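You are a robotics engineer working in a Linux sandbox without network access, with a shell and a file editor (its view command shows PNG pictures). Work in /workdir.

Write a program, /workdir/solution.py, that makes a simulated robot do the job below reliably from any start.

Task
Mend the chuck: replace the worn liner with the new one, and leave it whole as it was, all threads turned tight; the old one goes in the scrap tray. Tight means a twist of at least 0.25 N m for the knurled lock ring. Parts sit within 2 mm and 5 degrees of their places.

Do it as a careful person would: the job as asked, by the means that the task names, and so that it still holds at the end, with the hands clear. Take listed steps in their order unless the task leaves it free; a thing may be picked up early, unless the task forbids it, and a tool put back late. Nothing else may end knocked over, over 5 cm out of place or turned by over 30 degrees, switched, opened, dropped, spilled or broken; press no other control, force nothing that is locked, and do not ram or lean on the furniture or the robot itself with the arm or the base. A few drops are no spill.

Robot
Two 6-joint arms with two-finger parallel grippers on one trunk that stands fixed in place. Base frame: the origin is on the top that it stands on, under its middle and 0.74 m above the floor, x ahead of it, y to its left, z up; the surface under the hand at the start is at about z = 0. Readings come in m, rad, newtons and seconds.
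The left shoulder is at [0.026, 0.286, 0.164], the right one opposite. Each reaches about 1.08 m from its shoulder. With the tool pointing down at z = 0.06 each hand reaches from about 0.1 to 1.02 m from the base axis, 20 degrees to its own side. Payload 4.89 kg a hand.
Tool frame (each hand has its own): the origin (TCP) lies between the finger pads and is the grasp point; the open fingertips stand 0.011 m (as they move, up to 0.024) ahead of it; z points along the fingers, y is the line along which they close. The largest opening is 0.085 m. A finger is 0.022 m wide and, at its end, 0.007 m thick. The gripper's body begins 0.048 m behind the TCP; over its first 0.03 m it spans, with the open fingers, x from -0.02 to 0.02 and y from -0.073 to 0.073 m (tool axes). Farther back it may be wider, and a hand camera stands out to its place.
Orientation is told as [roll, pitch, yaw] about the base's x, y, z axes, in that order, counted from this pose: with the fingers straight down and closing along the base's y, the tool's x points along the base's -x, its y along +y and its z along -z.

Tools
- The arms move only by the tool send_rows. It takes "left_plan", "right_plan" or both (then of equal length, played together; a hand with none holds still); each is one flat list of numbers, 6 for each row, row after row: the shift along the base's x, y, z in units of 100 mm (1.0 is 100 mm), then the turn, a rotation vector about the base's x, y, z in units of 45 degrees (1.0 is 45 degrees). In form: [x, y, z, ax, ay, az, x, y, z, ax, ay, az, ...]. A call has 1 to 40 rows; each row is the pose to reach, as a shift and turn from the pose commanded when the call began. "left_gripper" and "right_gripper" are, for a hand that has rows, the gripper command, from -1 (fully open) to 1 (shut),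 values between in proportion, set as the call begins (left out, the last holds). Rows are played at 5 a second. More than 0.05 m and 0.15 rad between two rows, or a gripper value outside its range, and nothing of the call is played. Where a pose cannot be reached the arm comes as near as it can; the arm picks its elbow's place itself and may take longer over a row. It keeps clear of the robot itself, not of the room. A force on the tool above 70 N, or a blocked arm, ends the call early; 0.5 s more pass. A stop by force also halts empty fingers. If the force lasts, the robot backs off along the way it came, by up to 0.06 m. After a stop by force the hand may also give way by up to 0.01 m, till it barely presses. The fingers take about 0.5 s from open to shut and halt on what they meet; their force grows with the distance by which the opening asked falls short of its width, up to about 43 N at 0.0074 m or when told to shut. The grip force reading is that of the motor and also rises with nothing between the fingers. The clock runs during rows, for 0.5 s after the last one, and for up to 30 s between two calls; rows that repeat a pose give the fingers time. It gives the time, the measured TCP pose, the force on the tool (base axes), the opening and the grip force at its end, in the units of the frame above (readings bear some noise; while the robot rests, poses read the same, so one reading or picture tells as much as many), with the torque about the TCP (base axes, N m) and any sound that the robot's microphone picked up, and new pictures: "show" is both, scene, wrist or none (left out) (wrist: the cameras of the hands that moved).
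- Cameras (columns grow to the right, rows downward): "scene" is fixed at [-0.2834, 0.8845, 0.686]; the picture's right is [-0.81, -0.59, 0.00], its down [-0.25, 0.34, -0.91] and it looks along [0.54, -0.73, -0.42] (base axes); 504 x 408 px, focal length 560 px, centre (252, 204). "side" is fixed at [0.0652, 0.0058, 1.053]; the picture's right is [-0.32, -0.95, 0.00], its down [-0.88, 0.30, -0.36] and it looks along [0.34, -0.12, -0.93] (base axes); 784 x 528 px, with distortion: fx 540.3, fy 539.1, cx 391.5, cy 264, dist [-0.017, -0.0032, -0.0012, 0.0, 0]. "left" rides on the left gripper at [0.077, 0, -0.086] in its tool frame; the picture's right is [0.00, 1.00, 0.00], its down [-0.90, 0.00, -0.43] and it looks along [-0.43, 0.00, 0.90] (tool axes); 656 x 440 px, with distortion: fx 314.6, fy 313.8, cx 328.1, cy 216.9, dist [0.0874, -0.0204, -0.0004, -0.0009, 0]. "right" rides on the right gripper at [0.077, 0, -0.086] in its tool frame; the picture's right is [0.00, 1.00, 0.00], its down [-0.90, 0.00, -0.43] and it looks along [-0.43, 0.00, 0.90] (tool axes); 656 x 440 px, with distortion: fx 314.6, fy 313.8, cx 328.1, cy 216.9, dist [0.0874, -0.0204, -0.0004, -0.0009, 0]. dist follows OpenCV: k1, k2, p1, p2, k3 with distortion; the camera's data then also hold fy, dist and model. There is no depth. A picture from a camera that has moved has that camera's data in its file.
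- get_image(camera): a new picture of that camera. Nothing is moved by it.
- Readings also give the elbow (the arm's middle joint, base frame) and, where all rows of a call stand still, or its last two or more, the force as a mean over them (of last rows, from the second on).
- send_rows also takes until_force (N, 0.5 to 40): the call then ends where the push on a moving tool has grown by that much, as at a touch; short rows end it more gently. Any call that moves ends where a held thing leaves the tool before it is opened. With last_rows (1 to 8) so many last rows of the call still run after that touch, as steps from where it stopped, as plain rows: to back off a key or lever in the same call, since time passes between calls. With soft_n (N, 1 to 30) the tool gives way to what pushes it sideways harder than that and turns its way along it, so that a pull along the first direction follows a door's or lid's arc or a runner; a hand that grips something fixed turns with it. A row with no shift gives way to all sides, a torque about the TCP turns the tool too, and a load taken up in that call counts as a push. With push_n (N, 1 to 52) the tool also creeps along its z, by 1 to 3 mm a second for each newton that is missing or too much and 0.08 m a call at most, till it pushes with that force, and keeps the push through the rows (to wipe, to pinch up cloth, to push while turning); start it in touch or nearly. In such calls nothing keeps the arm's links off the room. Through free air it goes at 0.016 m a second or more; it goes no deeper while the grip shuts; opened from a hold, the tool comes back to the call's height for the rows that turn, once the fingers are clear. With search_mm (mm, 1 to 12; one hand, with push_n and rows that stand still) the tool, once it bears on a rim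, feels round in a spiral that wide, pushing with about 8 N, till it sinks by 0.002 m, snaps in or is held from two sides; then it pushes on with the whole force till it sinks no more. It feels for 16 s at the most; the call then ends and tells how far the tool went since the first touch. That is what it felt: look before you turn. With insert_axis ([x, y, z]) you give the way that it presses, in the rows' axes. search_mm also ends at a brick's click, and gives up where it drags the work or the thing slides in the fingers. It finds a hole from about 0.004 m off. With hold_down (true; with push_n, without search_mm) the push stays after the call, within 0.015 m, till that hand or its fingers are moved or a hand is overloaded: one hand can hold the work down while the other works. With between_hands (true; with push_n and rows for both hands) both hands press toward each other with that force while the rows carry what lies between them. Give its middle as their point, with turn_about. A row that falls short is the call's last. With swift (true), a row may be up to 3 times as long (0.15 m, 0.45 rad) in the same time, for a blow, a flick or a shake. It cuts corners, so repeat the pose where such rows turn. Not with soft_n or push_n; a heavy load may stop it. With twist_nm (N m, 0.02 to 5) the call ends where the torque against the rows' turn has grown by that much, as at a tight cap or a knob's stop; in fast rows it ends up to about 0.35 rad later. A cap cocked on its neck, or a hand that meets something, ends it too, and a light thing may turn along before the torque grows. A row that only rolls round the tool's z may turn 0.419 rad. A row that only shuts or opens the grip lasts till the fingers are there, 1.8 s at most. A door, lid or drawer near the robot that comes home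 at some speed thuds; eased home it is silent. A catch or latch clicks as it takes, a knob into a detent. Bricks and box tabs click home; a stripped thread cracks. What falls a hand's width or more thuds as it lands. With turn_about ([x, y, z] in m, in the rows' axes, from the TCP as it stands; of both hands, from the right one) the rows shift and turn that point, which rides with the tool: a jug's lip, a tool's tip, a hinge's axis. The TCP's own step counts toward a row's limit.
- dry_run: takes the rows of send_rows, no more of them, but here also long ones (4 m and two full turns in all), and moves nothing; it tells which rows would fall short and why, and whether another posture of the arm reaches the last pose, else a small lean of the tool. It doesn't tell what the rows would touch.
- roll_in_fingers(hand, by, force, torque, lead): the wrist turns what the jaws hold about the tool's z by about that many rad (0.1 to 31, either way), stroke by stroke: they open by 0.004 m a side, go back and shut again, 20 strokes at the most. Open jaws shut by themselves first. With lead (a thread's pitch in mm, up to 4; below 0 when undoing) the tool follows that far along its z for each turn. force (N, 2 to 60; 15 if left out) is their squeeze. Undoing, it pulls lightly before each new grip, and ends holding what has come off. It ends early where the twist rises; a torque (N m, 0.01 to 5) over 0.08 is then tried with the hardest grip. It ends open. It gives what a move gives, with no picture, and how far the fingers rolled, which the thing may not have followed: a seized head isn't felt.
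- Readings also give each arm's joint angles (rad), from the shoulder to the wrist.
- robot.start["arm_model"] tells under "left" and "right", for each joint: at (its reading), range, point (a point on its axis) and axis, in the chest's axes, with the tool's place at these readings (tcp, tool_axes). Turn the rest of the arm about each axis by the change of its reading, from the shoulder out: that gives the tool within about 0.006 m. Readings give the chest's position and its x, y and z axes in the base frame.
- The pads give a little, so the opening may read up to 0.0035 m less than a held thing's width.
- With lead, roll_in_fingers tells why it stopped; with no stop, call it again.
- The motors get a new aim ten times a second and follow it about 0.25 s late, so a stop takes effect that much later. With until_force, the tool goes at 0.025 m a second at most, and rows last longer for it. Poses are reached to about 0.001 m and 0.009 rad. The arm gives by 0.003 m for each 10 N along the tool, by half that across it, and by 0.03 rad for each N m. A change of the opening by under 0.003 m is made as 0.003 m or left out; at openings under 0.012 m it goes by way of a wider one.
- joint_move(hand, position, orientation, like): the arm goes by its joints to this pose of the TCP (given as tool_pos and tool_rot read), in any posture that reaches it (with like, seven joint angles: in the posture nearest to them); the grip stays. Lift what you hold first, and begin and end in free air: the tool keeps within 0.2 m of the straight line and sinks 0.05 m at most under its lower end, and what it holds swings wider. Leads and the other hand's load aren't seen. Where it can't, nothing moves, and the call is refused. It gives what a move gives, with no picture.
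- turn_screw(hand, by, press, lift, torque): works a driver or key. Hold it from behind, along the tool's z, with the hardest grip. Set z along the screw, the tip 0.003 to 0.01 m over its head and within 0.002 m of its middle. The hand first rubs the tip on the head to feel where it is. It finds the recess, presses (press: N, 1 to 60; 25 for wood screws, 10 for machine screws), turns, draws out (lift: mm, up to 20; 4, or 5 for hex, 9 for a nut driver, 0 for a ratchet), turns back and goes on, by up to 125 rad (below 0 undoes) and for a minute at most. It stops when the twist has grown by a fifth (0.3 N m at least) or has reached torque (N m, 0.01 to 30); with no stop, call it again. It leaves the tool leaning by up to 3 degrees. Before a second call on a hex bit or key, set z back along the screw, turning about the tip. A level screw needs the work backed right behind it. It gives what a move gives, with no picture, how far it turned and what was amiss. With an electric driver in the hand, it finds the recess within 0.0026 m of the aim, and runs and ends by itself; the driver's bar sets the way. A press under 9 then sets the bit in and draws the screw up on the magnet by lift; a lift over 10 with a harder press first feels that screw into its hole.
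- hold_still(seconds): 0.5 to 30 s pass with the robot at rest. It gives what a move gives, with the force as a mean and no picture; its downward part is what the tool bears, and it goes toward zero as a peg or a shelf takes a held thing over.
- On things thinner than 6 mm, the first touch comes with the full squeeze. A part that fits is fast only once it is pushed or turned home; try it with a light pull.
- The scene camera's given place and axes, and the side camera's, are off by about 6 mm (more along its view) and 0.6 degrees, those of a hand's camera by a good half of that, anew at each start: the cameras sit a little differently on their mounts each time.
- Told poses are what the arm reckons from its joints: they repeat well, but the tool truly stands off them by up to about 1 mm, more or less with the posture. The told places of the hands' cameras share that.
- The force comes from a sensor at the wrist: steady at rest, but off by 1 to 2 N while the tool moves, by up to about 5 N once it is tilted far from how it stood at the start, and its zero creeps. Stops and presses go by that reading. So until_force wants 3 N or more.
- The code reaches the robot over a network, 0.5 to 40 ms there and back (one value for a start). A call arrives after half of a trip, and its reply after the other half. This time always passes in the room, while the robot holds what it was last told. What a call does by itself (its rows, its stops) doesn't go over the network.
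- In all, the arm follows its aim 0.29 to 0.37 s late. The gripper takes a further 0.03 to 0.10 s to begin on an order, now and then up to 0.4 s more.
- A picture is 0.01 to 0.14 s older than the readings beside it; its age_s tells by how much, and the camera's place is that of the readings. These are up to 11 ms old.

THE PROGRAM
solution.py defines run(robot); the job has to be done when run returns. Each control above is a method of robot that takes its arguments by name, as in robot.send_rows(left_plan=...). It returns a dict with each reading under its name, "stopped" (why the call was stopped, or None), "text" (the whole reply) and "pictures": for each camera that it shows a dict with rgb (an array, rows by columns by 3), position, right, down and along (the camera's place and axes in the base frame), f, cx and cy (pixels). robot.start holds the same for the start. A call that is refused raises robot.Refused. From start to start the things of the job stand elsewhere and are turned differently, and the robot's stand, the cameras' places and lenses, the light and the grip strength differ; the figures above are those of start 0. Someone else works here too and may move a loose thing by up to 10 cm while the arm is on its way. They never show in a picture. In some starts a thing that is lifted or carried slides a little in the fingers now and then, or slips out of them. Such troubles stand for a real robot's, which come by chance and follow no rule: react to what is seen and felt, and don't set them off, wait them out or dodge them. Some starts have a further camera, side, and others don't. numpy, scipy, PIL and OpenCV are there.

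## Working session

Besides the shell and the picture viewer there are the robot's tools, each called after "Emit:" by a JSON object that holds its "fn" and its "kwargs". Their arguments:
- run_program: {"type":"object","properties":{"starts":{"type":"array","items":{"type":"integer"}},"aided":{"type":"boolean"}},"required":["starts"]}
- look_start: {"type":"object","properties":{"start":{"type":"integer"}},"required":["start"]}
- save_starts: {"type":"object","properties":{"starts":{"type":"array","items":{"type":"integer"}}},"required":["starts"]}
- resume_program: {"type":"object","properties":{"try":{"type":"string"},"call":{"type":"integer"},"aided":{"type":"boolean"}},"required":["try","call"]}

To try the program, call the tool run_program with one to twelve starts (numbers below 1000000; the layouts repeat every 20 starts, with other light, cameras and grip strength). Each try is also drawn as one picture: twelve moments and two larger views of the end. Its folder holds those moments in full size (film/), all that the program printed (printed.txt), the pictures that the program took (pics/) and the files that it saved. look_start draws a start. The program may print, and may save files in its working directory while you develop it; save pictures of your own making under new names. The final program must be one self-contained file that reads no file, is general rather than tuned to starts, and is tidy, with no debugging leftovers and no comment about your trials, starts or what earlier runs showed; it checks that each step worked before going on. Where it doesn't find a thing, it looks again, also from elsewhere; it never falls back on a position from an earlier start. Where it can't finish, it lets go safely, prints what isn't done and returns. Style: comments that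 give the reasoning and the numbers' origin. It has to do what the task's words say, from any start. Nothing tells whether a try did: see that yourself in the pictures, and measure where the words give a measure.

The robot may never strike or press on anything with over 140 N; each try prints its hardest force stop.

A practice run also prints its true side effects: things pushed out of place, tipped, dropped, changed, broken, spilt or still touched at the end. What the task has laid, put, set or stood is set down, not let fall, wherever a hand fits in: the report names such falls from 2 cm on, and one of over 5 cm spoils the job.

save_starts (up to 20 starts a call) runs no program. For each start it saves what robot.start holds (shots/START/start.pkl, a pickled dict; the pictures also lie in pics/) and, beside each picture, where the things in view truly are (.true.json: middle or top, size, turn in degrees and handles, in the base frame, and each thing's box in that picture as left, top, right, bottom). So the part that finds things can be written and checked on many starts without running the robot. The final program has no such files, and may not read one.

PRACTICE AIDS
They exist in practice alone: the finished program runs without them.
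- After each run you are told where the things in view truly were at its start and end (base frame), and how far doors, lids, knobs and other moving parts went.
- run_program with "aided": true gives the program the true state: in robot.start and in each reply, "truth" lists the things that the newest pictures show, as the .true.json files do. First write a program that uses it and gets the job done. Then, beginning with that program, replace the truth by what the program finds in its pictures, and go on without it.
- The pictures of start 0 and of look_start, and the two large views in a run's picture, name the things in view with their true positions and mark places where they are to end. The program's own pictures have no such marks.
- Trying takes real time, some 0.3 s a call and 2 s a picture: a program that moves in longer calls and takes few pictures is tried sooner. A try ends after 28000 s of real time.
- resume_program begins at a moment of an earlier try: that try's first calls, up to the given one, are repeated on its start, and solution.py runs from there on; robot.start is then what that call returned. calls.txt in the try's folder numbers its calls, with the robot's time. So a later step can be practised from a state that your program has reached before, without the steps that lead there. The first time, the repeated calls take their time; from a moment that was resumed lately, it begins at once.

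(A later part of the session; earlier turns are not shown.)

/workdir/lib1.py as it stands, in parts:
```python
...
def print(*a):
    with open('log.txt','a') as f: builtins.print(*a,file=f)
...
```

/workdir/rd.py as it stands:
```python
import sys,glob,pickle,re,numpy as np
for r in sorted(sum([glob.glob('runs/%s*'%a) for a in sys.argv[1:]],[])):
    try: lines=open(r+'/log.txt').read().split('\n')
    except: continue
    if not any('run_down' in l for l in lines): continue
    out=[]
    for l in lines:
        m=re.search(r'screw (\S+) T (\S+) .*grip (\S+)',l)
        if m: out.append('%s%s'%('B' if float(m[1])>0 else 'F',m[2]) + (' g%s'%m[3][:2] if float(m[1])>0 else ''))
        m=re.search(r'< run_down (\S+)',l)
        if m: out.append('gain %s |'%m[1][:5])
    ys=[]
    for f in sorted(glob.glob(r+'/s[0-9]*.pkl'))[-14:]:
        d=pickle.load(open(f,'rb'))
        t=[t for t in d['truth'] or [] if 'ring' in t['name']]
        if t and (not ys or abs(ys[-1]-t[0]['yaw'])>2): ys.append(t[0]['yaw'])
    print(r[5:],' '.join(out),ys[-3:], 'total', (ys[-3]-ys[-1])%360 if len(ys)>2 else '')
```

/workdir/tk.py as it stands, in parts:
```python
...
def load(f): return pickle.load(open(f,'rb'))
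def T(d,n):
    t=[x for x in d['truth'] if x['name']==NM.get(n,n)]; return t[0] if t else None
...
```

```bash
cd /workdir; cat src/c_plan.py
```

```text
# ---------------------------------------------------------------- room to move

CELL = 0.005
BENCH = np.stack(np.meshgrid(np.arange(-0.1, 0.75, CELL), np.arange(-0.55, 0.55, CELL), [0.0]), -1)[:, :, 0]
BODY_TOP = 0.071     # the chuck's body, on which the parts are stacked
BODY_BORE = 0.021
CLUTTER_TOP = 0.15
BENCH_DEPTH = 0.44
SHOULDER = (0.026, 0.286)


def disc(centre, radius, top):
    return np.array([[centre[0], centre[1], top]] + [
        [centre[0] + r * x, centre[1] + r * y, top] for r in (radius / 2, radius) for x, y, _ in CIRCLE[::2]])


class Room:
    """What stands where. Obstacles are upright columns, each given by its top point."""

    def __init__(self):
        self.bare = np.zeros(BENCH.shape[:2], bool)
        self.leaflet = self.clutter = np.zeros((0, 3))
        self.chuck = None
        self.tray = None
        self.parts = {}

    def map_bench(self, shots):
        """Note where the mat lies bare, and where white things that are no part of the job stand on it."""
        self.bare = np.any([shot.shows("mat", BENCH) for shot in shots], 0)
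        white = np.sum([shot.shows("white", BENCH) for shot in shots], 0) > 1
        cells = BENCH[::2, ::2][binary_opening(white & ~self.bare, np.ones((3, 3)))[::2, ::2]]
        unexplained = KDTree(self.columns()[:, :2]).query(cells[:, :2])[0] > 0.05
        self.clutter = cells[unexplained & (cells[:, 0] > 0.25)] + UP * CLUTTER_TOP

    def on_chuck(self, point):
        return self.chuck is not None and np.linalg.norm((point - self.chuck)[:2]) < 0.03

    def seat(self, part):
        return self.chuck + UP * part.seat

    def in_tray(self, point):
        return self.tray is not None and np.all(abs((point - self.tray.centre) @ self.tray.axes)[:2] < TRAY[:2] / 2)

    def over_bench(self, balls):
        """Whether balls (x, y, z, radius) keep in front of the bench's far edge, with its rail and its sign."""
        return (balls[:, 0] + balls[:, 3]).max() < self.chuck[0] + BENCH_DEPTH

    def rim(self, part):
        """The mouth of the chuck's bore, into which a liner sinks out of sight."""
        return self.chuck + CIRCLE * BODY_BORE + UP * BODY_TOP if part.soft else None

    def lookalikes(self, part=None):
        """The leaflet has pictures of all parts, and the tray has the collar's colour."""
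        return [self.leaflet] + ([tray_corners(self.tray)] if part is COLLAR and self.tray else [])

    def columns(self, handled=None, at_chuck=False):
        """All obstacles but the part being handled, and but the chuck if the work is done on it."""
        found = [self.leaflet, self.clutter]
        if self.chuck is not None and not at_chuck:
            plate = BENCH[~self.bare & (np.linalg.norm(BENCH - self.chuck, axis=-1) < 0.078)]
            found += [plate + UP * 0.012, disc(self.chuck, 0.047, 0.045), disc(self.chuck, 0.027, BODY_TOP)]
        if self.tray is not None:
            corners = np.array([[1, 1, 0], [-1, 1, 0], [-1, -1, 0], [1, -1, 0], [1, 1, 0]]) * (TRAY / 2 - 0.002)
            walls = np.vstack([np.linspace(a, b, 24) for a, b in zip(corners, corners[1:])])
            found.append(self.tray.centre + walls @ self.tray.axes.T + UP * TRAY[2])
        for part, pose in self.parts.items():
            if part is not handled and not (at_chuck and self.on_chuck(pose.centre)):
                found.append(disc(pose.centre, part.radius, pose.centre[2] + standing(part, pose.tilt)))
        return np.vstack(found)

    def free_spots(self, handled):
        """Places on the bench to lay a part aside: with room all round, and then near the chuck."""
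        free = self.bare.copy()
        cells = np.round((self.columns(handled)[:, 1::-1] - BENCH[0, 0, 1::-1]) / CELL).astype(int)
        free[tuple(cells[np.all((cells >= 0) & (cells < free.shape), 1)].T)] = False
        room = distance_transform_edt(np.pad(free, 1))[1:-1, 1:-1] * CELL
        worth = 10 * np.minimum(room, 0.09) - np.linalg.norm(BENCH - self.chuck, axis=-1)
        # Within 0.25 m of its shoulder an arm cannot hold the hand upright, and beside the trunk it is cramped.
        from_shoulder = np.hypot(BENCH[..., 0] - SHOULDER[0], abs(BENCH[..., 1]) - SHOULDER[1])
        worth -= 3 * np.maximum(0.22 - BENCH[..., 0], 0) + 3 * np.maximum(0.31 - from_shoulder, 0)
        worth[(room < 0.05) | (from_shoulder < 0.26)] = -np.inf
        spots = []
        while len(spots) < 6 and worth.max() > -np.inf:
            spots.append(BENCH.reshape(-1, 3)[worth.argmax()])
            worth[np.linalg.norm(BENCH - spots[-1], axis=-1) < 0.07] = -np.inf
        return spots


def standing(part, tilt):
    """How high the part's middle is over its lowest point."""
    return part.half * abs(np.cos(tilt)) + part.radius * abs(np.sin(tilt))


def lift_needed(balls, columns, margin):
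    """How far balls (x, y, z, radius) must be raised to clear the columns; not above zero if they do."""
    reach = balls[:, 3:] + margin
    within = reach ** 2 - ((balls[:, None, :2] - columns[:, :2]) ** 2).sum(-1)
    lift = np.where(within > 0, columns[:, 2] + np.sqrt(abs(within)) - balls[:, 2:3], -1)
    off_mat = np.where(balls[:, 3] > 0.02, reach[:, 0] - balls[:, 2], -1)   # only fingers may go near it
    return max(lift.max(initial=-1), off_mat.max())


# ---------------------------------------------------------------- the hands
# A tool pose is [x, y, z, roll, pitch, yaw], its yaw not wrapped, so that it tells how the wrist is wound.

SIDES = {"left": 1, "right": -1}
FULL_OPENING = 0.085


def hand_axes(pose):
    """Ahead, sideways (the closing line) and back along the fingers; the unit matrix for an upright hand."""
    return Rotation.from_euler("xyz", pose[3:]).as_matrix()


def aimed(point, distance, pitch=0.0, yaw=0.0):
    """The tool pose whose fingers point at a point from that distance."""
    pose = np.array([*point, 0.0, pitch, yaw])
    pose[:3] += distance * hand_axes(pose)[:, 2]
    return pose


def backed(pose, distance):
    return aimed(pose[:3], distance, *pose[4:])


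def raised(pose, height):
    return pose + [0, 0, height, 0, 0, 0]


def fingertips(opening):
    """How far the fingertips stand ahead of the TCP; they swing forward as they close."""
    return np.interp(opening, (0.030, 0.049, 0.058, FULL_OPENING), (0.024, 0.0215, 0.020, 0.011))


class Hands:
    """The robot's calls, for the one hand that is at work."""

    def __init__(self, robot):
        self.robot, self.reply, self.side = robot, robot.start, "left"
        self.mounts = {side: np.zeros(6) for side in SIDES}

    def read(self, name):
        return np.array(self.reply[f"{self.side}_{name}"], float)

    @property
    def pose(self):
        pose = np.concatenate([self.read("tool_pos"), self.read("tool_rot")])
        wound = self.unwound + self.read("joint angles")[6] * SIDES[self.side]
        pose[5] += 2 * np.pi * round((wound - pose[5]) / (2 * np.pi))
        return pose

    @property
    def unwound(self):
        """The upright hand's yaw with its last joint at zero, the middle of its range."""
        return -self.read("joint angles")[0] * SIDES[self.side]

    @property
    def opening(self):
        return float(self.read("gripper_width"))

    @property
    def holding(self):
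        return self.read("grasp_force") > 2 and self.opening > 0.02

    def shot(self):
        return Shot(self.robot.get_image(camera=self.side)["pictures"][self.side], self.mounts[self.side])

    def plan(self, poses):
        """Rows, as send_rows takes them, that lead from the present pose through the given ones."""
        start = self.pose
        rows = [[*(pose - start)[:3] / 0.1,
                 *Rotation.from_matrix(hand_axes(pose) @ hand_axes(start).T).as_rotvec() / (np.pi / 4)]
                for pose in poses]
        return {f"{self.side}_plan": np.ravel(rows).tolist()}

    def steps(self, path, shift, angle):
        poses = [self.pose]
        for goal in path:
            change = goal - poses[-1]
            count = int(np.ceil(max(np.linalg.norm(change[:3]) / shift, np.linalg.norm(change[3:]) / angle, 1)))
            poses += list(np.linspace(poses[-1], goal, count + 1)[1:])
        return poses[1:]

    def reaches(self, poses):
        return "fall short" not in self.robot.dry_run(**self.plan(poses[-40:]))["text"]

    def move(self, *path, step=0.04, **limits):
        """Go through the poses in straight lines. True if the hand got to the last one."""
        poses = self.steps(path, step, 0.13) + [path[-1]]
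        for first in range(0, len(poses), 40):
            self.reply = self.robot.send_rows(**self.plan(poses[first:first + 40]), **limits)
            if self.reply["stopped"]:
                return False
            if np.linalg.norm((self.pose - poses[first:first + 40][-1])[:3]) > 0.004:
                return False
        return np.linalg.norm((self.pose - path[-1])[3:]) < 0.05

    def settle(self, pose):
        """One move lands within a millimetre; repeating it gets closer."""
        for _ in range(3):
            if not self.move(pose, step=0.02) or np.linalg.norm((self.pose - pose)[:3]) < 0.0004:
                break

    def grip(self, opening):
        self.reply = self.robot.send_rows(**self.plan([self.pose] * 3),
                                          **{f"{self.side}_gripper": 1 - 2 * opening / FULL_OPENING})

    def screw(self, angles, press, **limits):
        """Turn through these angles along the ring's thread, aiming lower by press. Gives why it stopped."""
        rows = [[0, 0, (angle * PITCH / 1000 / (2 * np.pi) - press) / 0.1, 0, 0, angle / (np.pi / 4)] for angle in angles]
        self.reply = self.robot.send_rows(**{f"{self.side}_plan": np.ravel(rows).tolist()}, **limits)
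        return self.reply["stopped"] or ""

    def balls(self, pose, opening, load=None):
        """The hand, its wrist and its load at a pose, as balls (x, y, z, radius)."""
        pad, tip = opening / 2, fingertips(opening)
        finger = [(x, pad + 0.0035, 0.004 - tip, 0.004) for x in (-0.008, 0, 0.008)]
        finger += [(0, pad + 0.012, 0.036 - tip, 0.013), (0, pad + 0.016, 0.04, 0.016), (0, 0.052, 0.066, 0.021)]
        body = [(0, 0, 0.09, 0.042), (0, 0, 0.14, 0.045), (0, 0, 0.19, 0.045), (0, 0, 0.242, 0.06),
                (-0.083, 0, 0.102, 0.03)]
        balls = np.array(finger + [(x, -y, z, r) for x, y, z, r in finger] + body + ([load] if load else []))
        axes = hand_axes(pose)
        balls[:, :3] = pose[:3] + balls[:, :3] @ axes.T
        # The wrist's middle is 0.242 m behind the TCP and 0.134 m beside the plane in which the arm bends;
        # a link of 0.1 m, square to the tool, leads from it to the end of the forearm.
        wrist = pose[:3] + 0.242 * axes[:, 2]
        out = (wrist - self.robot.start["arm_model"][self.side]["point"][0])[:2]
        heading = np.arctan2(out[1], out[0]) + SIDES[self.side] * np.arcsin(min(1, 0.134 / np.linalg.norm(out)))
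        normal = turn(UP * heading)[:, 1]
        joint = wrist + 0.1 * unit(np.cross(axes[:, 2], normal))
        return np.vstack([balls, [*joint, 0.06], [*(joint + 0.127 * SIDES[self.side] * normal), 0.06]])
```

```bash
cd /workdir; cat src/a_see.py; cat src/b_room.py
```

```text
from dataclasses import dataclass
from itertools import product

import cv2
import numpy as np
from scipy.ndimage import binary_opening, distance_transform_edt, map_coordinates
from scipy.spatial import KDTree
from scipy.spatial.transform import Rotation

UP = np.array([0.0, 0.0, 1.0])


class Unfinished(Exception):
    """The job cannot go on; the text says why."""


# ---------------------------------------------------------------- the things

@dataclass(frozen=True)
class Part:
    """A turned part. Its profiles are (radius, height over its middle) in mm, top first."""
    name: str
    colour: str
    outside: tuple
    bore: tuple
    seat: float      # height of its middle once it is laid on the chuck
    depth: float     # how far ahead of the TCP its middle is held
    squeeze: float   # the opening asked for in order to hold it
    soft: bool = False

    @property
    def radius(self):
        return max(r for r, _ in self.outside) / 1000

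    @property
    def half(self):
        return self.outside[0][1] / 1000


LINER_OUTSIDE = ((18.5, 12), (19.7, 10.6), (19.7, -10.6), (18.5, -12))
LINER_BORE = ((15.5, 12), (14.3, 10), (14.3, -10), (15.5, -12))
RING = Part("lock ring", "blue", ((26.7, 15), (28.6, 12.3), (28.6, -12.3), (26.7, -15)),
            ((18.9, 15), (17.8, 12), (25, -15)), 0.081, 0.008, 0.050)
COLLAR = Part("collar", "yellow", ((23.1, 7.7), (24, 6.6), (24, -7.7)),
              ((16.2, 7.7), (15.4, 2.7), (21, -7.7)), 0.0787, 0.0155, 0.043)
WORN = Part("worn liner", "brown", LINER_OUTSIDE, LINER_BORE, 0.070, 0.022, 0.033, True)
NEW = Part("new liner", "red", LINER_OUTSIDE, LINER_BORE, 0.070, 0.022, 0.033, True)
RING_TIGHT = 0.075
TRAY = np.array([0.120, 0.100, 0.035])
TRAY_FLOOR = 0.004
LEAFLET = np.array([0.135, 0.420, 0.265])


@dataclass
class Pose:
    """Where a part is: its middle, its own axes as columns, and how well that matches the pictures."""
    centre: np.ndarray
    axes: np.ndarray
    match: float = 0.0

    @property
    def axis(self):
        return self.axes[:, 2]

    @property
    def tilt(self):
        return float(np.arccos(np.clip(self.axis[2], -1, 1)))


def turn(vector):
    return Rotation.from_rotvec(vector).as_matrix()


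def unit(vector):
    return vector / (np.linalg.norm(vector, axis=-1, keepdims=True) + 1e-12)


# ---------------------------------------------------------------- seeing

class Shot:
    """A hand camera's picture, freed of distortion and sorted into colours."""

    def __init__(self, picture, mount):
        self.f, self.middle = picture["f"], np.array([picture["cx"], picture["cy"]])
        lens = np.array([[self.f, 0, self.middle[0]], [0, picture.get("fy", self.f), self.middle[1]], [0, 0, 1]])
        ideal = lens.copy()
        ideal[1, 1] = self.f
        self.rgb = cv2.undistort(picture["rgb"], lens, np.array(picture.get("dist", [0.0] * 5)), None, ideal)
        u, _, v = np.linalg.svd(np.column_stack([picture["right"], picture["down"], picture["along"]]))
        self.told = np.array(picture["position"], float), u @ v
        self.remount(mount)

        log = np.log(cv2.GaussianBlur(self.rgb.astype(np.float32), (0, 0), 0.8) + 6)
        red, blue, light = log[..., 0] - log[..., 1], log[..., 2] - log[..., 1], log[..., 1]
        mat = (red < -0.15) & (blue < 0.05) & (blue > -0.35) & (blue - red < 0.4) & (light > 3.7)
        if mat.any():
            red, blue, light = (c - np.median(c[mat]) for c in (red, blue, light))
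        # Glare washes the anodised ring and the brass out, so the brighter a pixel, the less colour it needs.
        bluish = np.interp(self.rgb[..., 2], (210, 255), (0.56, 0.15))
        yellow = (blue < -np.interp(self.rgb[..., 0], (200, 255), (0.32, 0.12))) & (red < 0.75)
        # Where it is burnt out altogether, brass is a small white patch that borders on yellow.
        burnt = self.rgb > np.maximum(0.95 * np.percentile(self.rgb, 99.9, axis=(0, 1)), 212)
        count, patches = cv2.connectedComponents((burnt[..., 0] & burnt[..., 1]).astype(np.uint8))
        beside = np.bincount(patches[cv2.dilate(yellow.astype(np.uint8), None, iterations=3) > 0], minlength=count)
        brass = (beside > 15) & (np.bincount(patches.ravel()) < 8000) & (np.arange(count) > 0)
        self.masks = {
            "mat": (abs(red) < 0.12) & (abs(blue) < 0.11),
            "blue": (blue - red > bluish) & (blue > 0.6 * bluish) | (self.rgb[..., 2] > 248) & (self.rgb[..., 0] < 230),
            "yellow": yellow | brass[patches],
            "red": (red > 0.75) & (blue > -0.45),
            "brown": (red > 0.36) & (red < 0.62) & (blue > -0.22) & (blue < 0.04),
            "white": (abs(red - 0.28) < 0.14) & (abs(blue - 0.1) < 0.14) & (light > -0.3),
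        }

    def remount(self, mount):
        """Correct the told place by a shift and a turn in the camera's own axes."""
        position, axes = self.told
        self.position, self.axes = position + axes @ mount[:3], axes @ turn(mount[3:])

    def pixels(self, points):
        seen = (points - self.position) @ self.axes
        return self.middle + self.f * seen[..., :2] / np.maximum(seen[..., 2:], 1e-3)

    def ray(self, pixels):
        flat = (pixels - self.middle) / self.f
        return unit(np.concatenate([flat, np.ones_like(flat[..., :1])], -1) @ self.axes.T)

    def at_height(self, pixels, height):
        ray = self.ray(pixels)
        return self.position + ray * (height - self.position[2]) / np.minimum(ray[..., 2:], -1e-3)

    def shows(self, colour, points):
        column, row = np.moveaxis(self.pixels(points), -1, 0)
        return map_coordinates(self.masks[colour].astype(np.uint8), [row, column], order=0) > 0

    def cleaned(self, colour):
        square = np.ones((3, 3), np.uint8)
        mask = cv2.morphologyEx(self.masks[colour].astype(np.uint8), cv2.MORPH_OPEN, square)
        return cv2.morphologyEx(mask, cv2.MORPH_CLOSE, square)

    def blobs(self, colour, without=()):
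        """The convex outlines of the patches of one colour, leaving out bodies given as points."""
        mask = self.cleaned(colour)
        for body in without:
            ahead = body[(body - self.position) @ self.axes[:, 2] > 0.02]
            if len(ahead) > 2:
                cv2.fillConvexPoly(mask, np.round(hull(self.pixels(ahead))).astype(np.int32), 0)
        found = cv2.findContours(mask, cv2.RETR_EXTERNAL, cv2.CHAIN_APPROX_NONE)[0]
        return [hull(outline.astype(float)) for outline in found if len(outline) > 30]

    def edges(self, colour, around=None, radius=0.0):
        """Points on the borders of a colour, to a fraction of a pixel, and the borders' outward normals."""
        mask = self.cleaned(colour)
        found = cv2.findContours(mask, cv2.RETR_LIST, cv2.CHAIN_APPROX_NONE)[0]
        points = np.vstack([np.zeros((0, 2), int)] + [c[::2, 0] for c in found if len(c) > 15])
        if around is not None:
            points = points[self.ray(points) @ unit(around - self.position) > np.cos(np.arctan2(
                radius, np.linalg.norm(around - self.position)))]
        down, right = np.gradient(cv2.GaussianBlur(mask.astype(np.float32), (0, 0), 2.0))
        normals = -unit(np.column_stack([slope[points[:, 1], points[:, 0]] for slope in (right, down)]))
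        # A mask's border lies wherever its threshold falls; the true edge is the steepest change near it.
        along = np.arange(-3, 4.01, 0.25)
        column, row = np.moveaxis(points[:, None] + along[:, None] * normals[:, None], -1, 0)
        profile = np.stack([map_coordinates(self.rgb[..., c].astype(np.float32), [row, column], order=1,
                                            mode="nearest") for c in range(3)], -1)
        along = along[2:-2]
        change = np.linalg.norm(profile[:, 4:] - profile[:, :-4], axis=-1) * np.exp(-((along - 0.5) / 3) ** 2)
        peak = np.maximum(change - 0.6 * change.max(1, keepdims=True), 0)
        peak = peak * (abs(along - along[change.argmax(1)][:, None]) < 1.3) + 1e-9
        return points + (peak @ along / peak.sum(1))[:, None] * normals, normals


ANGLES = np.linspace(0, 2 * np.pi, 48, endpoint=False)
CIRCLE = np.column_stack([np.cos(ANGLES), np.sin(ANGLES), 0 * ANGLES])
NO_MATCH = 50.0   # pixels: the misfit given to an edge that no line of the model can stand for


def circles(profile, pose):
    return pose.centre + np.array([CIRCLE * r + UP * z for r, z in profile]) @ pose.axes.T / 1000


def hull(pixels):
    pixels = pixels.reshape(-1, 2)
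    return pixels[cv2.convexHull(pixels.astype(np.float32), returnPoints=False)[:, 0]]


def beyond(polygons, edges, sign=1):
    """How far each edge point lies outside the overlap of convex polygons.

    With sign -1 the overlap is a hole in the colour. An edge that faces the wrong way does not match.
    """
    points, facing = edges
    normals, offsets = [], []
    for corners in polygons:
        normal = unit(np.roll(corners, -1, 0) - corners) @ [[0, -1], [1, 0]]
        normal *= np.sign(np.sum(normal * (corners - corners.mean(0))))
        normals.append(normal)
        offsets.append(np.sum(normal * corners, 1))
    normals = np.vstack(normals)
    distance = points @ normals.T - np.concatenate(offsets)
    agrees = sign * np.sum(normals[distance.argmax(1)] * facing, 1) > 0.6
    return np.where(agrees, distance.max(1), NO_MATCH)


def misfit(shot, part, pose, edges):
    """Each edge point's distance in pixels from the nearest line along which the part's colour may end.

    These are its silhouette and the gap seen through its bore, and also the two rims of the face
    toward the camera, since walls in shadow lose their colour.
    """
    outside, bore = shot.pixels(circles(part.outside, pose)), shot.pixels(circles(part.bore, pose))
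    face = 0 if pose.axis @ (shot.position - pose.centre) > 0 else -1
    lines = np.array([beyond([hull(outside)], edges), beyond([outside[face]], edges),
                      beyond(bore, edges, -1), beyond([bore[face]], edges, -1)])
    return lines[abs(lines).argmin(0), np.arange(lines.shape[1])]


def solve(residuals, spread, scales=(8, 4, 2, 1)):
    """Robust Gauss-Newton from zero, with a Gaussian prior of the given spread on each unknown.

    The scale beyond which a residual counts as a stray edge shrinks from round to round.
    """
    spread = np.array(spread, float)
    x, eye = np.zeros(len(spread)), np.eye(len(spread))
    for scale in np.repeat(scales, 3):
        r = residuals(x * spread)
        slopes = np.column_stack([(residuals((x + 1e-4 * step) * spread) - r) / 1e-4 for step in eye])
        # Neighbouring edge points share their errors, so each counts as a reading good to 2 pixels.
        weight = (abs(slopes).max(1) < 1000) / (1 + (r / scale) ** 2) ** 1.5 / 2.0 ** 2
        x -= np.linalg.solve(slopes.T @ (slopes * weight[:, None]) + eye, slopes.T @ (weight * r) + x)
    return x * spread


def covered(shot, part, pose):
    """The share of the part's expected picture that has its colour."""
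    model = np.zeros(shot.rgb.shape[:2], np.uint8)
    cv2.fillConvexPoly(model, np.round(hull(shot.pixels(circles(part.outside, pose)))).astype(np.int32), 1)
    face = 0 if pose.axis @ (shot.position - pose.centre) > 0 else -1
    cv2.fillConvexPoly(model, np.round(shot.pixels(circles(part.bore, pose)[face])).astype(np.int32), 0)
    return shot.masks[part.colour][model > 0].sum() / max(model.sum(), 1)


def fit(shots, part, guesses, shift, tip, rim=None):
    """The pose that best explains the shots, starting from each guess in turn.

    shift (three values) and tip (two) say how far off a guess may be, along and about its own axes.
    Where the part vanishes behind the given rim, its colour ends at an edge that is not its own.
    """
    reach = 1.2 * np.hypot(part.radius, part.half) + max(shift)
    edges = []
    for shot in shots:
        found = shot.edges(part.colour, guesses[0].centre, reach)
        own = slice(None) if rim is None else abs(beyond([shot.pixels(rim)], found)) > 3
        edges.append((found[0][own], found[1][own]))
    if min(len(points) for points, _ in edges) < 20:
        return Pose(guesses[0].centre, guesses[0].axes)
    poses = []
    for guess in guesses:
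        def moved(x):
            return Pose(guess.centre + guess.axes @ x[:3], turn(guess.axes[:, :2] @ x[3:]) @ guess.axes)

        def residuals(x):
            return np.concatenate([misfit(s, part, moved(x), e) for s, e in zip(shots, edges)])

        x = solve(residuals, list(shift) + list(tip))
        pose = moved(x)
        pose.on_line = np.mean(1 / (1 + (residuals(x) / 1.5) ** 2))
        pose.cover = min(covered(shot, part, pose) for shot in shots)
        pose.match = pose.on_line * min(1.0, pose.cover / 0.6)
        poses.append(pose)
    best = max(poses, key=lambda pose: pose.match)
    return best if best.match > poses[0].match + 0.03 else poses[0]


def calibrate(shots, guess):
    """A hand camera's mounting error and the chuck's axis, from several shots of the mounted ring."""
    edges = [shot.edges(RING.colour, guess, 0.05) for shot in shots]

    def residuals(x):
        for shot in shots:
            shot.remount(x[:6])
        ring = Pose(guess + [x[6], x[7], 0], np.eye(3))
        return np.concatenate([misfit(s, RING, ring, e) for s, e in zip(shots, edges)])

    x = solve(residuals, [0.003] * 3 + [0.005] * 3 + [0.01] * 2, (16, 8, 4, 2, 1))
    return x[:6], guess + [x[6], x[7], 0], np.mean(abs(residuals(x)) < 1.5)


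def spot(shot, part, height, without=()):
    """Places at the given height where a patch has the part's colour and about its size."""
    places = []
    for outline in shot.blobs(part.colour, without):
        middle, size, _ = cv2.minAreaRect(shot.at_height(outline, height)[:, :2].astype(np.float32))
        if min(size) > 0.8 * part.half + 0.4 * part.radius and max(size) < 3.6 * part.radius:
            places.append(np.array([*middle, height]))
    return places


def meeting_point(lines):
    """The point nearest to several lines, each a point and a unit direction."""
    across = [np.eye(3) - np.outer(way, way) for _, way in lines]
    return np.linalg.lstsq(sum(across), sum(a @ point for a, (point, _) in zip(across, lines)), rcond=None)[0]


def tray_corners(tray):
    """The outline of the tray's top and foot; its corners are rounded and its walls draw in downward."""
    quarter = np.array([[-0.012, 0.0], [-0.0035, -0.0035], [0.0, -0.012]]) + TRAY[:2] / 2
    outline = np.vstack([quarter * [x, y] for x in (1, -1) for y in (1, -1)])
    levels = [np.column_stack([outline * scale, np.full(len(outline), z)]) for scale, z in ((1, TRAY[2]), (0.93, 0))]
    return tray.centre + np.vstack(levels) @ tray.axes.T


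def fit_tray(shot, last, without):
    """The scrap tray's pose by its silhouette. Its match is the share of that outline that was seen."""
    guesses = [] if last is None else [last]
    for outline in shot.blobs("yellow", without):
        middle, size, degrees = cv2.minAreaRect(shot.at_height(outline, TRAY[2])[:, :2].astype(np.float32))
        if 0.7 * TRAY[1] < max(size) < 1.6 * TRAY[0]:
            guesses += [Pose(np.array([*middle, 0]), turn(UP * np.radians(degrees + d))) for d in (0, 90)]
    poses = []
    for guess in guesses:
        edges = shot.edges("yellow", guess.centre, 0.11)

        def moved(x):
            return Pose(guess.centre + [x[0], x[1], 0], turn(UP * x[2]) @ guess.axes)

        def residuals(x):
            return beyond([hull(shot.pixels(tray_corners(moved(x))))], edges)

        x = solve(residuals, (0.02, 0.02, 0.2), (16, 8, 4, 2))
        pose = moved(x)
        length = cv2.arcLength(hull(shot.pixels(tray_corners(pose))).astype(np.float32), True)
        pose.match = 2 * np.sum(abs(residuals(x)) < 3) / length   # edge points lie two pixels apart
        poses.append(pose)
    return max(poses, key=lambda pose: pose.match, default=None)


def fit_leaflet(shots):
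    """Points on the leaflet's stand, found by its foot: the longest white edge on the mat that faces the robot."""
    feet, facing = [], []
    for shot in shots:
        points, normals = shot.edges("white")
        foot, before = shot.at_height(points, 0), shot.at_height(points + 8 * normals, 0)
        keep = shot.shows("mat", before) & (abs(foot[:, 0] - 0.42) < 0.3) & (abs(foot[:, 1]) < 0.5)
        feet.append(foot[keep])
        facing.append(unit(before - foot)[keep])
    feet, facing = np.vstack(feet), np.vstack(facing)
    votes, line = 40, None
    for heading in np.arange(-0.8, 0.8, 0.01):
        axes = turn(UP * heading)
        near = feet[facing @ axes[:, 0] < -0.9] @ axes
        for distance in np.arange(0.0, 0.9, 0.004):
            on = near[abs(near[:, 0] - distance) < 0.005]
            if len(on) > votes:
                votes, line = len(on), (axes, on)
    if line is None:
        return np.zeros((0, 3))
    axes, on = line
    # If less than its width was seen, the rest may lie on either side.
    right, left = np.percentile(on[:, 1], [1, 99])
    right, left = min(right, left - LEAFLET[1]) - 0.01, max(left, right + LEAFLET[1]) + 0.01
    back, along = (a.ravel() for a in np.meshgrid(np.arange(0, 0.2, 0.01), np.arange(right, left + 0.005, 0.01)))
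    height = np.minimum(back / LEAFLET[0], 1) * LEAFLET[2]
    return np.column_stack([on[:, 0].mean() - 0.003 + back, along, height]) @ axes.T
```

View /workdir/runs/066_start29/film.png

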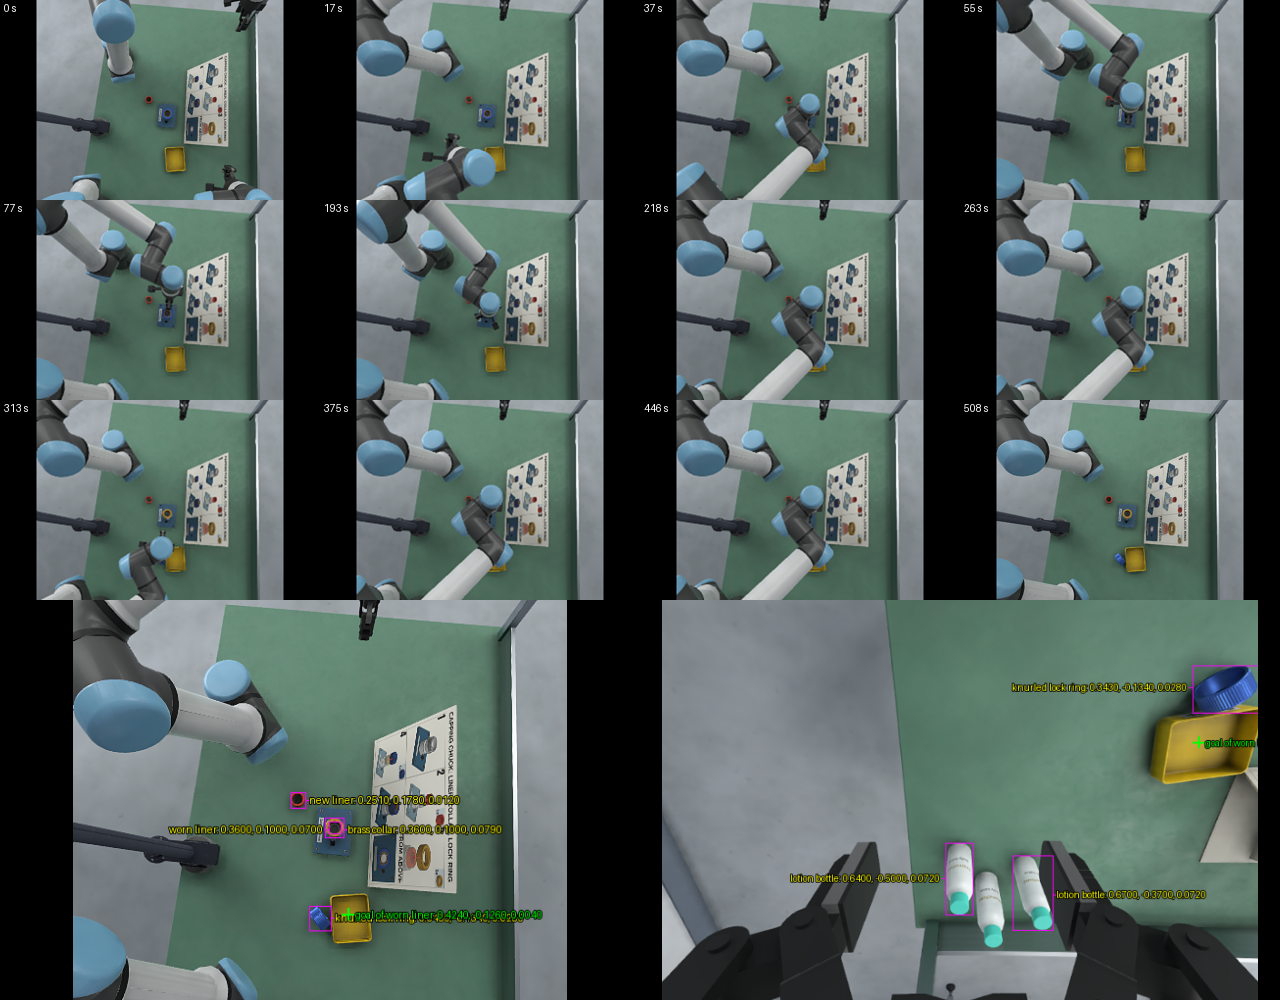

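```bash
cd /workdir; ls runs/066_start29 runs/066_start29/pics | head -40; grep -n -B12 -A12 "70 N" runs/066_start26/log.txt; python rd.py 066; python ins.py 066; cat tk.py; cat src/z_dbg.py; cat src/x2.py
```

```text
runs/066_start29:
calls.txt
film
film.png
log.txt
pics
printed.txt
s001.pkl
s001.png
s002.pkl
s002.png
s003.pkl
s003.png
s004.pkl
s004.png
s005.pkl
s005.png
s006.pkl
s006.png
s007.pkl
s007.png
s008.pkl
s008.png
s009.pkl
s009.png
s010.pkl
s010.png
s011.pkl
s011.png
s012.pkl
s012.png
s013.pkl
s013.png
s014.pkl
s014.png
s015.pkl
s015.png
s016.pkl
s016.png
s017.pkl
1083- 917.6 #593    < locate Pose([0.3593 0.1004 0.075 ] tilt 2.9 m 0.77) 
1084- 917.6 #593    > lies_right lock ring Pose([0.3593 0.1004 0.075 ] tilt 2.9 m 0.77) on the chuck
1085- 917.6 #593    < lies_right True 
1086- 917.6 #593  < tighten True 
1087- 917.6 #593  > straddle Pose([0.3593 0.1004 0.075 ] tilt 2.9 m 0.77)
1088- 924.6 #596    move left [0.3591 0.1    0.083  0.     0.     0.    ] -> [0.3589 0.1003 0.083  0.     0.     0.007 ] F [0.8 0.2 0.5] True  
1089- 924.6 #596  < straddle True 
1090- 924.6 #596  > run_down
1091- 937.6 #602    screw 3.00 T -0.03 [ 0.3599  0.0997  0.0845  0.002   0.     -0.213 ] grip 34.3 F [0.8 0.2 0.5]  
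1092- 955.8 #608    screw -5.40 T -0.16 [ 0.3597  0.0999  0.081   0.      0.005  -2.756 ] grip 31.0 F [-2.   2.1  4.3] stopped in row 38 (left hand): the torque grew by the amount asked; the commande 
1093- 955.8 #608  < run_down False 
1094- 955.8 #608  > run_down
1095: 965.6 #614    screw 3.00 T -0.25 [ 0.3597  0.1001  0.0844 -0.002   0.     -0.637 ] grip 25.8 F [-1.2  2.5  5.9] stopped in row 8 (left hand): the force on the tool passed its limit at 70 N (th 
1096- 975.7 #618    screw -5.40 T -0.32 [ 0.3597  0.1003  0.081  -0.005   0.002   2.147 ] grip 25.3 F [3.  1.2 0.6] stopped in row 5 (left hand): the torque grew by the amount asked; the commanded 
1097- 975.7 #618  < run_down True 
1098- 984.4 #622  > roll 3 0.75
1099- 987.6 #626    rolled 0.122 2 [0.3594, 0.1006, 0.083] [0.001, -0.002, -0.796] None
1100-1000.7 #626  < roll the twist at the wrist rose to the torque asked for 
1101-1000.7 #626  > tighten
1102-1000.7 #626    > straddle Pose([0.3593 0.1004 0.075 ] tilt 2.9 m 0.77)
1103-1007.5 #629      move left [0.3591 0.1    0.083  0.     0.     0.    ] -> [ 0.359   0.0998  0.0828 -0.003   0.005  -0.002 ] F [0.7 0.4 0.3] True  
1104-1007.5 #629    < straddle True 
1105-1007.5 #629    > roll 26 0.45
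1106-1009.6 #632      rolled 0.227 2 [0.3601, 0.1, 0.0833] [0.0, 0.006, -0.267] None
1107-1022.7 #632    < roll the twist at the wrist rose to the torque asked for 
066_start21 B-0.09 g22 F-0.18 gain False | B0.01 g22 F-0.27 gain False | B0.00 g21 F-0.50 gain True | [-93.0, 162.0, 83.0] total 184.0
066_start24 B-0.01 g38 F-0.50 gain False | B0.02 g38 F-0.76 gain True | [-117.0, 138.0, 53.0] total 190.0
066_start25 B0.01 g30 F-0.02 gain False | B0.01 g25 F-0.40 gain True | [-66.0, -156.0, 108.0] total 186.0
066_start26 B-0.03 g34 F-0.16 gain False | B-0.25 g25 F-0.32 gain True | [-77.0, -145.0, 91.0] total 192.0
066_start28 B-0.04 g41 F-0.28 gain False | B0.04 g38 F-0.47 gain True | [-47.0, -123.0, 122.0] total 191.0
066_start31 B-0.06 g24 F-0.48 gain False | B-0.04 g19 F-0.58 gain True | [-105.0, -165.0, 70.0] total 185.0
066_start39 B-0.03 g21 F-0.21 gain True | B-0.03 g24 F-0.05 gain True | [-75.0, 180.0, 94.0] total 191.0
066_start21 foot-c [-0.1 -0.2] pitch/yaw 0.0 0.0 pre ('[-0.0006 -0.0002 -0.0239]', '-0.008', '') err [-0.2 0. 0. ] | r d [-0.1 -0.6] z 93.6 lean 0.015 True
066_start24 foot-c [-0.4 0.3] pitch/yaw 0.0 0.0 pre ('[-0.0005 0.0003 -0.0215]', '-0.006', '') err [-0.5 0. -0.5] | r d [-0.2 -0.1] z 92.5 lean 0.014 True
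066_start25 foot-c [ 0.4 -0.8] pitch/yaw 0.0 0.0 pre ('[-0.0008 -0.0001 -0.0275]', '-0.010', '') err [-0.4 -0.3 0.2] | r d [ 0.7 -0.3] z 107.3 lean -0.201 | r d [0. 0.5] z 102.6 True
066_start26 foot-c [-0.9 0. ] pitch/yaw 0.0 0.0 pre ('[-0.0001 -0.0001 -0.0217]', '-0.005', '') err [-0.8 0.1 0.3] | l d [0.4 0. ] z 93.0 lean 0.010 True
066_start28 foot-c [-0.7 -0.3] pitch/yaw 0.0 0.0 pre ('[-0.0005 -0.0004 -0.0217]', '-0.007', '') err [-1.4 -0.1 0.6] | l d [-0.3 -0.1] z 93.2 lean 0.010 True
066_start31 foot-c [-0.8 -0.1] pitch/yaw 0.0 0.0 pre ('[-0.001 -0. -0.0227]', '-0.007', '') err [-1.1 0.1 0.5] | l d [-0.4 0.2] z 100.4 lean -0.260 | l d [0.2 0. ] z 97.4 True
066_start39 foot-c [-0.6 -0.5] pitch/yaw 0.0 0.0 pre ('[-0.0005 -0.0003 -0.0218]', '-0.016', '') err [-0.3 -0.7 -1.1] | l d [ 0. -0.1] z 92.9 lean -0.002 True
import sys,glob,pickle,numpy as np,cv2
sys.path.insert(0,'/workdir/src')
from a_see import *
NM={'ring':'knurled lock ring','collar':'brass collar','worn':'worn liner','new':'new liner','tray':'scrap tray'}
PT={'ring':RING,'collar':COLLAR,'worn':WORN,'new':NEW}
def load(f): return pickle.load(open(f,'rb'))
def T(d,n):
    t=[x for x in d['truth'] if x['name']==NM.get(n,n)]; return t[0] if t else None
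R0=np.diag([-1.,1.,-1.])
def rmat(rpy): return Rotation.from_euler('xyz',rpy).as_matrix()@R0
def draw(sh,part,pose,sc=3,reach=None,half=105):
    im=cv2.resize(sh.rgb[:,:,::-1],None,fx=sc,fy=sc,interpolation=cv2.INTER_CUBIC).copy()
    for prof,col in ((part.outside,(0,255,255)),(part.bore,(255,255,0))):
        for k in circles(prof,pose): cv2.polylines(im,[np.round(((sh.pixels(k)+0.5)*sc-0.5)*8).astype(np.int32)],True,col,1,cv2.LINE_AA,3)
    e=sh.edges(part.colour,pose.centre,0.05); r=misfit(sh,part,pose,e) if len(e[0]) else []
    for u,q in zip(e[0],r): cv2.circle(im,tuple(np.round((u+0.5)*sc-0.5).astype(int)),1,(0,0,255) if abs(q)>1.5 else (0,255,0),-1)
    u=sh.pixels(pose.centre)*sc; h=half*sc
    x0=int(np.clip(u[0]-h,0,im.shape[1]-2*h)); y0=int(np.clip(u[1]-h,0,im.shape[0]-2*h))
    return im[y0:y0+2*h,x0:x0+2*h]
def mont(ims,cols,out='g.png'):
    ims=list(ims)
    while len(ims)%cols: ims.append(ims[0]*0)
    cv2.imwrite(out,np.vstack([np.hstack(ims[i:i+cols]) for i in range(0,len(ims),cols)]))
RUNS=sorted(glob.glob('runs/008*')+glob.glob('runs/009*'))
def S(run,n):
    if not run.startswith('runs/'): run=glob.glob(f'runs/{run}*')[0]
    d=load(f'{run}/s{n:03d}.pkl'); d['pic']['rgb']=cv2.imread(f'{run}/s{n:03d}.png')[:,:,::-1].copy()
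    s=Shot(d['pic'],d['mount']); s.d=d; s.n=n; return s


# ======== DEBUG WRAPPER ========
import pickle, builtins, time, traceback
np.set_printoptions(precision=4, suppress=True, linewidth=200)
_log = open('log.txt', 'a'); _depth = [0]; _n = [0]; _J = [None]; _calls = [0]; _truth = {}
_NM = {'lock ring': 'knurled lock ring', 'collar': 'brass collar', 'worn liner': 'worn liner', 'new liner': 'new liner'}
def L(*a):
    t = _J[0].hands.reply['t'] if _J[0] else 0
    builtins.print('%6.1f #%d' % (t, _calls[0]), '  ' * _depth[0], *a, file=_log); _log.flush()
def S(x):
    if isinstance(x, Part): return x.name
    if isinstance(x, Pose): return 'Pose(%s tilt %.1f m %.2f)' % (x.centre, np.degrees(x.tilt), x.match)
    if isinstance(x, Shot): return 'shot%d' % x.n
    if isinstance(x, (list, tuple)): return '[' + ','.join(S(y) for y in x[:6]) + ']'
    if callable(x) or hasattr(x, '__next__'): return '_'
    return str(x)
def _wrap(cls, name):
    f = getattr(cls, name)
    def g(self, *a, **k):
        L('>', name, *[S(x) for x in a] if name != 'choose' else []); _depth[0] += 1
        try: r = f(self, *a, **k)
        finally: _depth[0] -= 1
        extra = ''
        if name == 'check_hold': extra = 'hold %s lean %.3f' % (self.hold, self.lean)
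        if name == 'calibrate': extra = '%s %s' % (self.hands.mounts[self.hands.side], self.room.chuck)
        L('<', name, S(r), extra); return r
    setattr(cls, name, g)
for _m in 'survey calibrate change_hands choose go_above locate_tray inspect locate still_there pick lift check_hold lay release deliver lies_right bring straddle roll unscrew tighten run_down lower stack_is_whole finish'.split():
    if hasattr(Job, _m): _wrap(Job, _m)
_fit = fit
def fit(shots, part, guesses, *a, **k):
    p = _fit(shots, part, guesses, *a, **k); t = shots[-1].truth.get(_NM[part.name])
    if a[0][0] != 0.01:
        L('fit', S(shots), part.name, S(p), 'line %.2f cover %.2f' % (getattr(p, 'on_line', 0), getattr(p, 'cover', 0)), ('ERR %s true tilt %s' % (np.round((p.centre - t['centre']) * 1e3, 1), t['tilt'])) if t else '')
    return p
_fit_tray = fit_tray
def fit_tray(shot, *a):
    p = _fit_tray(shot, *a)
    if p and p.match > 0.4: L('tray', S(shot), S(p))
    return p
def _shot(self):
    o = self.robot.get_image(camera=self.side); s = Shot(o['pictures'][self.side], self.mounts[self.side])
    _n[0] += 1; s.n = _n[0]; s.truth = {t['name']: t for t in o.get('truth') or []}
    pic = dict(o['pictures'][self.side]); pic['rgb'] = None
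    cv2.imwrite('s%03d.png' % s.n, o['pictures'][self.side]['rgb'][:, :, ::-1])
    pickle.dump({'pic': pic, 'mount': self.mounts[self.side], 'hand': self.side, 'truth': o.get('truth'), 'state': {k: v for k, v in self.reply.items() if k not in ('pictures', 'truth')}}, open('s%03d.pkl' % s.n, 'wb'))
    return s
Hands.shot = _shot
_move = Hands.move
def _mv(self, *path, **k):
    r = _move(self, *path, **k)
    if not r or 'until_force' in k: L('move', self.side, path[-1], '->', self.pose, 'F', self.read('contact_force'), r, (self.reply['stopped'] or '')[:100], self.reply.get('sound') or '')
    return r
Hands.move = _mv
_screw = Hands.screw
def _sp(self, angles, *a, **k):
    r = _screw(self, angles, *a, **k)
    L('screw %.2f T %.2f' % (angles[-1], self.read('torque')[2]), self.pose, 'grip', self.read('grasp_force'), 'F', self.read('contact_force'), r[:80], self.reply.get('sound') or '')
    return r
Hands.screw = _sp
class _Proxy:
    def __init__(s, r): s._r = r; s.dry = 0
    def __getattr__(s, k):
        v = getattr(s._r, k)
        if k in ('send_rows', 'get_image', 'roll_in_fingers', 'dry_run', 'hold_still'):
            def g(**kw):
                _calls[0] += 1; o = v(**kw)
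                if k == 'dry_run' and 'fall short' in o['text']: s.dry += 1; L('dry', o['text'][:130].replace('\n', ' '))
                if k == 'roll_in_fingers': L('rolled', o.get('fingers rolled'), o.get('strokes'), o[kw['hand'] + '_tool_pos'], o[kw['hand'] + '_tool_rot'], o.get('sound'))
                return o
            return g
        return v
_init = Job.__init__
def _i(self, robot): _init(self, robot); _J[0] = self
Job.__init__ = _i
def _tb(name):
    f = getattr(Job, name)
    def g(self):
        try: return f(self)
        except Unfinished: raise
        except Exception:
            L(traceback.format_exc()); builtins.print(traceback.format_exc()[-1200:]); raise
    setattr(Job, name, g)
for _m in 'survey take_apart scrap put_together make_fast'.split(): _tb(_m)
_run = run
def run(robot):
    t0 = time.time()
    try: _run(_Proxy(robot))
    except Exception:
        L(traceback.format_exc()); builtins.print(traceback.format_exc()[-1200:])
    builtins.print('calls', _calls[0], 'shots', _n[0], 'real %.0f' % (time.time() - t0))

import dataclasses
_pt=Job.put_together
def _sab(self):
    room=self.room; h=self.hands
    for part in (COLLAR,RING):
        fl=lambda pr: tuple((r,-z) for r,z in pr[::-1])
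        clone=dataclasses.replace(part,outside=fl(part.outside),bore=fl(part.bore))
        room.parts[clone]=room.parts.pop(part); self.fallen.add(clone)
        L('SABOTAGE',part.name)
        _ll=room.lookalikes; room.lookalikes=lambda p=None:_ll(part if p is clone else p)
        try: self.bring(clone,ASIDE)
        except Unfinished as e: L('SAB FAILED',e)
        room.lookalikes=_ll
        room.parts[part]=room.parts.pop(clone,Pose(np.array([.3,.2,.01]),np.eye(3))); self.fallen.add(part)
    L('SABOTAGE liner')
    pose=self.locate(NEW); self.pick(NEW,pose)
    if self.held:
        self.lean-=1.1; self.check_hold=lambda **k:True; self.deliver(ASIDE); del self.check_hold
    L('SABOTAGE over')
    _pt(self)
Job.put_together=_sab
```

```bash
cd /workdir; sed -n 600,620p runs/066_start26/calls.txt | cut -c1-400; cat runs/066_start26/printed.txt; python - <<'E'
import pickle,glob
import numpy as np
from tk import *
fs=sorted(glob.glob('runs/066_start26/s*.pkl'))[-12:]
for f in fs:
    d=load(f); t=T(d,'ring')
    print(f, d['state']['t'], t and {k:t[k] for k in t if k not in('box',)})
E
grep -l "70 N" runs/*/log.txt; grep -h "70 N" runs/*/log.txt | cut -c1-220
```

```text
600 933.8 s send_rows
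601 935.3 s send_rows
602 937.6 s send_rows
603 939.4 s send_rows
604 944.1 s send_rows
605 945.2 s send_rows
606 946.2 s send_rows
607 947.7 s send_rows
608 955.8 s send_rows
609 957.2 s send_rows
610 958.9 s send_rows
611 960.0 s send_rows
612 961.0 s send_rows
613 963.3 s send_rows
614 965.6 s send_rows
615 967.5 s send_rows
616 972.8 s send_rows
617 974.2 s send_rows
618 975.7 s send_rows
619 977.2 s send_rows
620 982.2 s send_rows
Done: the new liner is in, the lock ring is tight and the worn liner lies in the scrap tray.
calls 652 shots 166 real 1445
runs/066_start26/s155.pkl 794.7 {'name': 'knurled lock ring', 'centre': [0.36, 0.1, 0.112], 'size': [0.058, 0.058, 0.03], 'yaw': -77.0, 'tilt': 0, 'foot_top_z': [0.097, 0.127]}
runs/066_start26/s156.pkl 800.5 {'name': 'knurled lock ring', 'centre': [0.36, 0.1, 0.081], 'size': [0.058, 0.058, 0.03], 'yaw': -77.0, 'tilt': 0, 'foot_top_z': [0.066, 0.096]}
runs/066_start26/s157.pkl 805.7 {'name': 'knurled lock ring', 'centre': [0.36, 0.1, 0.081], 'size': [0.058, 0.058, 0.03], 'yaw': -77.0, 'tilt': 0, 'foot_top_z': [0.066, 0.096]}
runs/066_start26/s158.pkl 807.5 {'name': 'knurled lock ring', 'centre': [0.36, 0.1, 0.081], 'size': [0.058, 0.058, 0.03], 'yaw': -77.0, 'tilt': 0, 'foot_top_z': [0.066, 0.096]}
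runs/066_start26/s159.pkl 810.4 {'name': 'knurled lock ring', 'centre': [0.36, 0.1, 0.081], 'size': [0.058, 0.058, 0.03], 'yaw': -77.0, 'tilt': 0, 'foot_top_z': [0.066, 0.096]}
runs/066_start26/s160.pkl 915.7 {'name': 'knurled lock ring', 'centre': [0.36, 0.1, 0.075], 'size': [0.058, 0.058, 0.03], 'yaw': -145.0, 'tilt': 0, 'foot_top_z': [0.06, 0.09]}
runs/066_start26/s161.pkl 917.6 {'name': 'knurled lock ring', 'centre': [0.36, 0.1, 0.075], 'size': [0.058, 0.058, 0.03], 'yaw': -145.0, 'tilt': 0, 'foot_top_z': [0.06, 0.09]}
runs/066_start26/s162.pkl 1027.4 {'name': 'knurled lock ring', 'centre': [0.36, 0.1, 0.074], 'size': [0.058, 0.058, 0.03], 'yaw': 91.0, 'tilt': 0, 'foot_top_z': [0.059, 0.089]}
runs/066_start26/s163.pkl 1029.2 {'name': 'knurled lock ring', 'centre': [0.36, 0.1, 0.074], 'size': [0.058, 0.058, 0.03], 'yaw': 91.0, 'tilt': 0, 'foot_top_z': [0.059, 0.089]}
runs/066_start26/s164.pkl 1034.4 {'name': 'knurled lock ring', 'centre': [0.36, 0.1, 0.074], 'size': [0.058, 0.058, 0.03], 'yaw': 91.0, 'tilt': 0, 'foot_top_z': [0.059, 0.089]}
runs/066_start26/s165.pkl 1036.1 {'name': 'knurled lock ring', 'centre': [0.36, 0.1, 0.074], 'size': [0.058, 0.058, 0.03], 'yaw': 91.0, 'tilt': 0, 'foot_top_z': [0.059, 0.089]}
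runs/066_start26/s166.pkl 1037.9 {'name': 'knurled lock ring', 'centre': [0.36, 0.1, 0.074], 'size': [0.058, 0.058, 0.03], 'yaw': 91.0, 'tilt': 0, 'foot_top_z': [0.059, 0.089]}
runs/055_start17/log.txt
runs/065_start31/log.txt
runs/066_start26/log.txt
 666.5 #325    spin -5.40 -> 0.14 [ 0.2608  0.0498  0.0825 -0.003   0.004  -2.867 ] grip 22.0 F [0.4 0.2 1.7] stopped in row 14 (left hand): the force on the tool passed its limit at 70 N (t 
 690.9 #338    spin -5.40 -> 0.20 [ 0.2605  0.0496  0.0821 -0.002   0.009  -2.95  ] grip 22.7 F [0.1 1.2 0.1] stopped in row 14 (left hand): the force on the tool passed its limit at 70 N (t 
 376.4 #198        move left [0.4647 0.2899 0.2429 0.     1.1    0.    ] -> [ 0.4587  0.2904  0.2453 -0.012   0.747  -0.003 ] F [ 1.3 -0.5 -0.2] False stopped in row 20 (left hand): the force on the tool passed its limit
 520.6 #335      move left [0.4749 0.2903 0.2624 0.     1.1    0.    ] -> [ 0.4255  0.2848  0.2627  0.      0.965  -0.067 ] F [ 1.4 -0.2  1. ] False stopped in row 20 (left hand): the force on the tool passed its limit a
 965.6 #614    screw 3.00 T -0.25 [ 0.3597  0.1001  0.0844 -0.002   0.     -0.637 ] grip 25.8 F [-1.2  2.5  5.9] stopped in row 8 (left hand): the force on the tool passed its limit at 70 N (th 
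```

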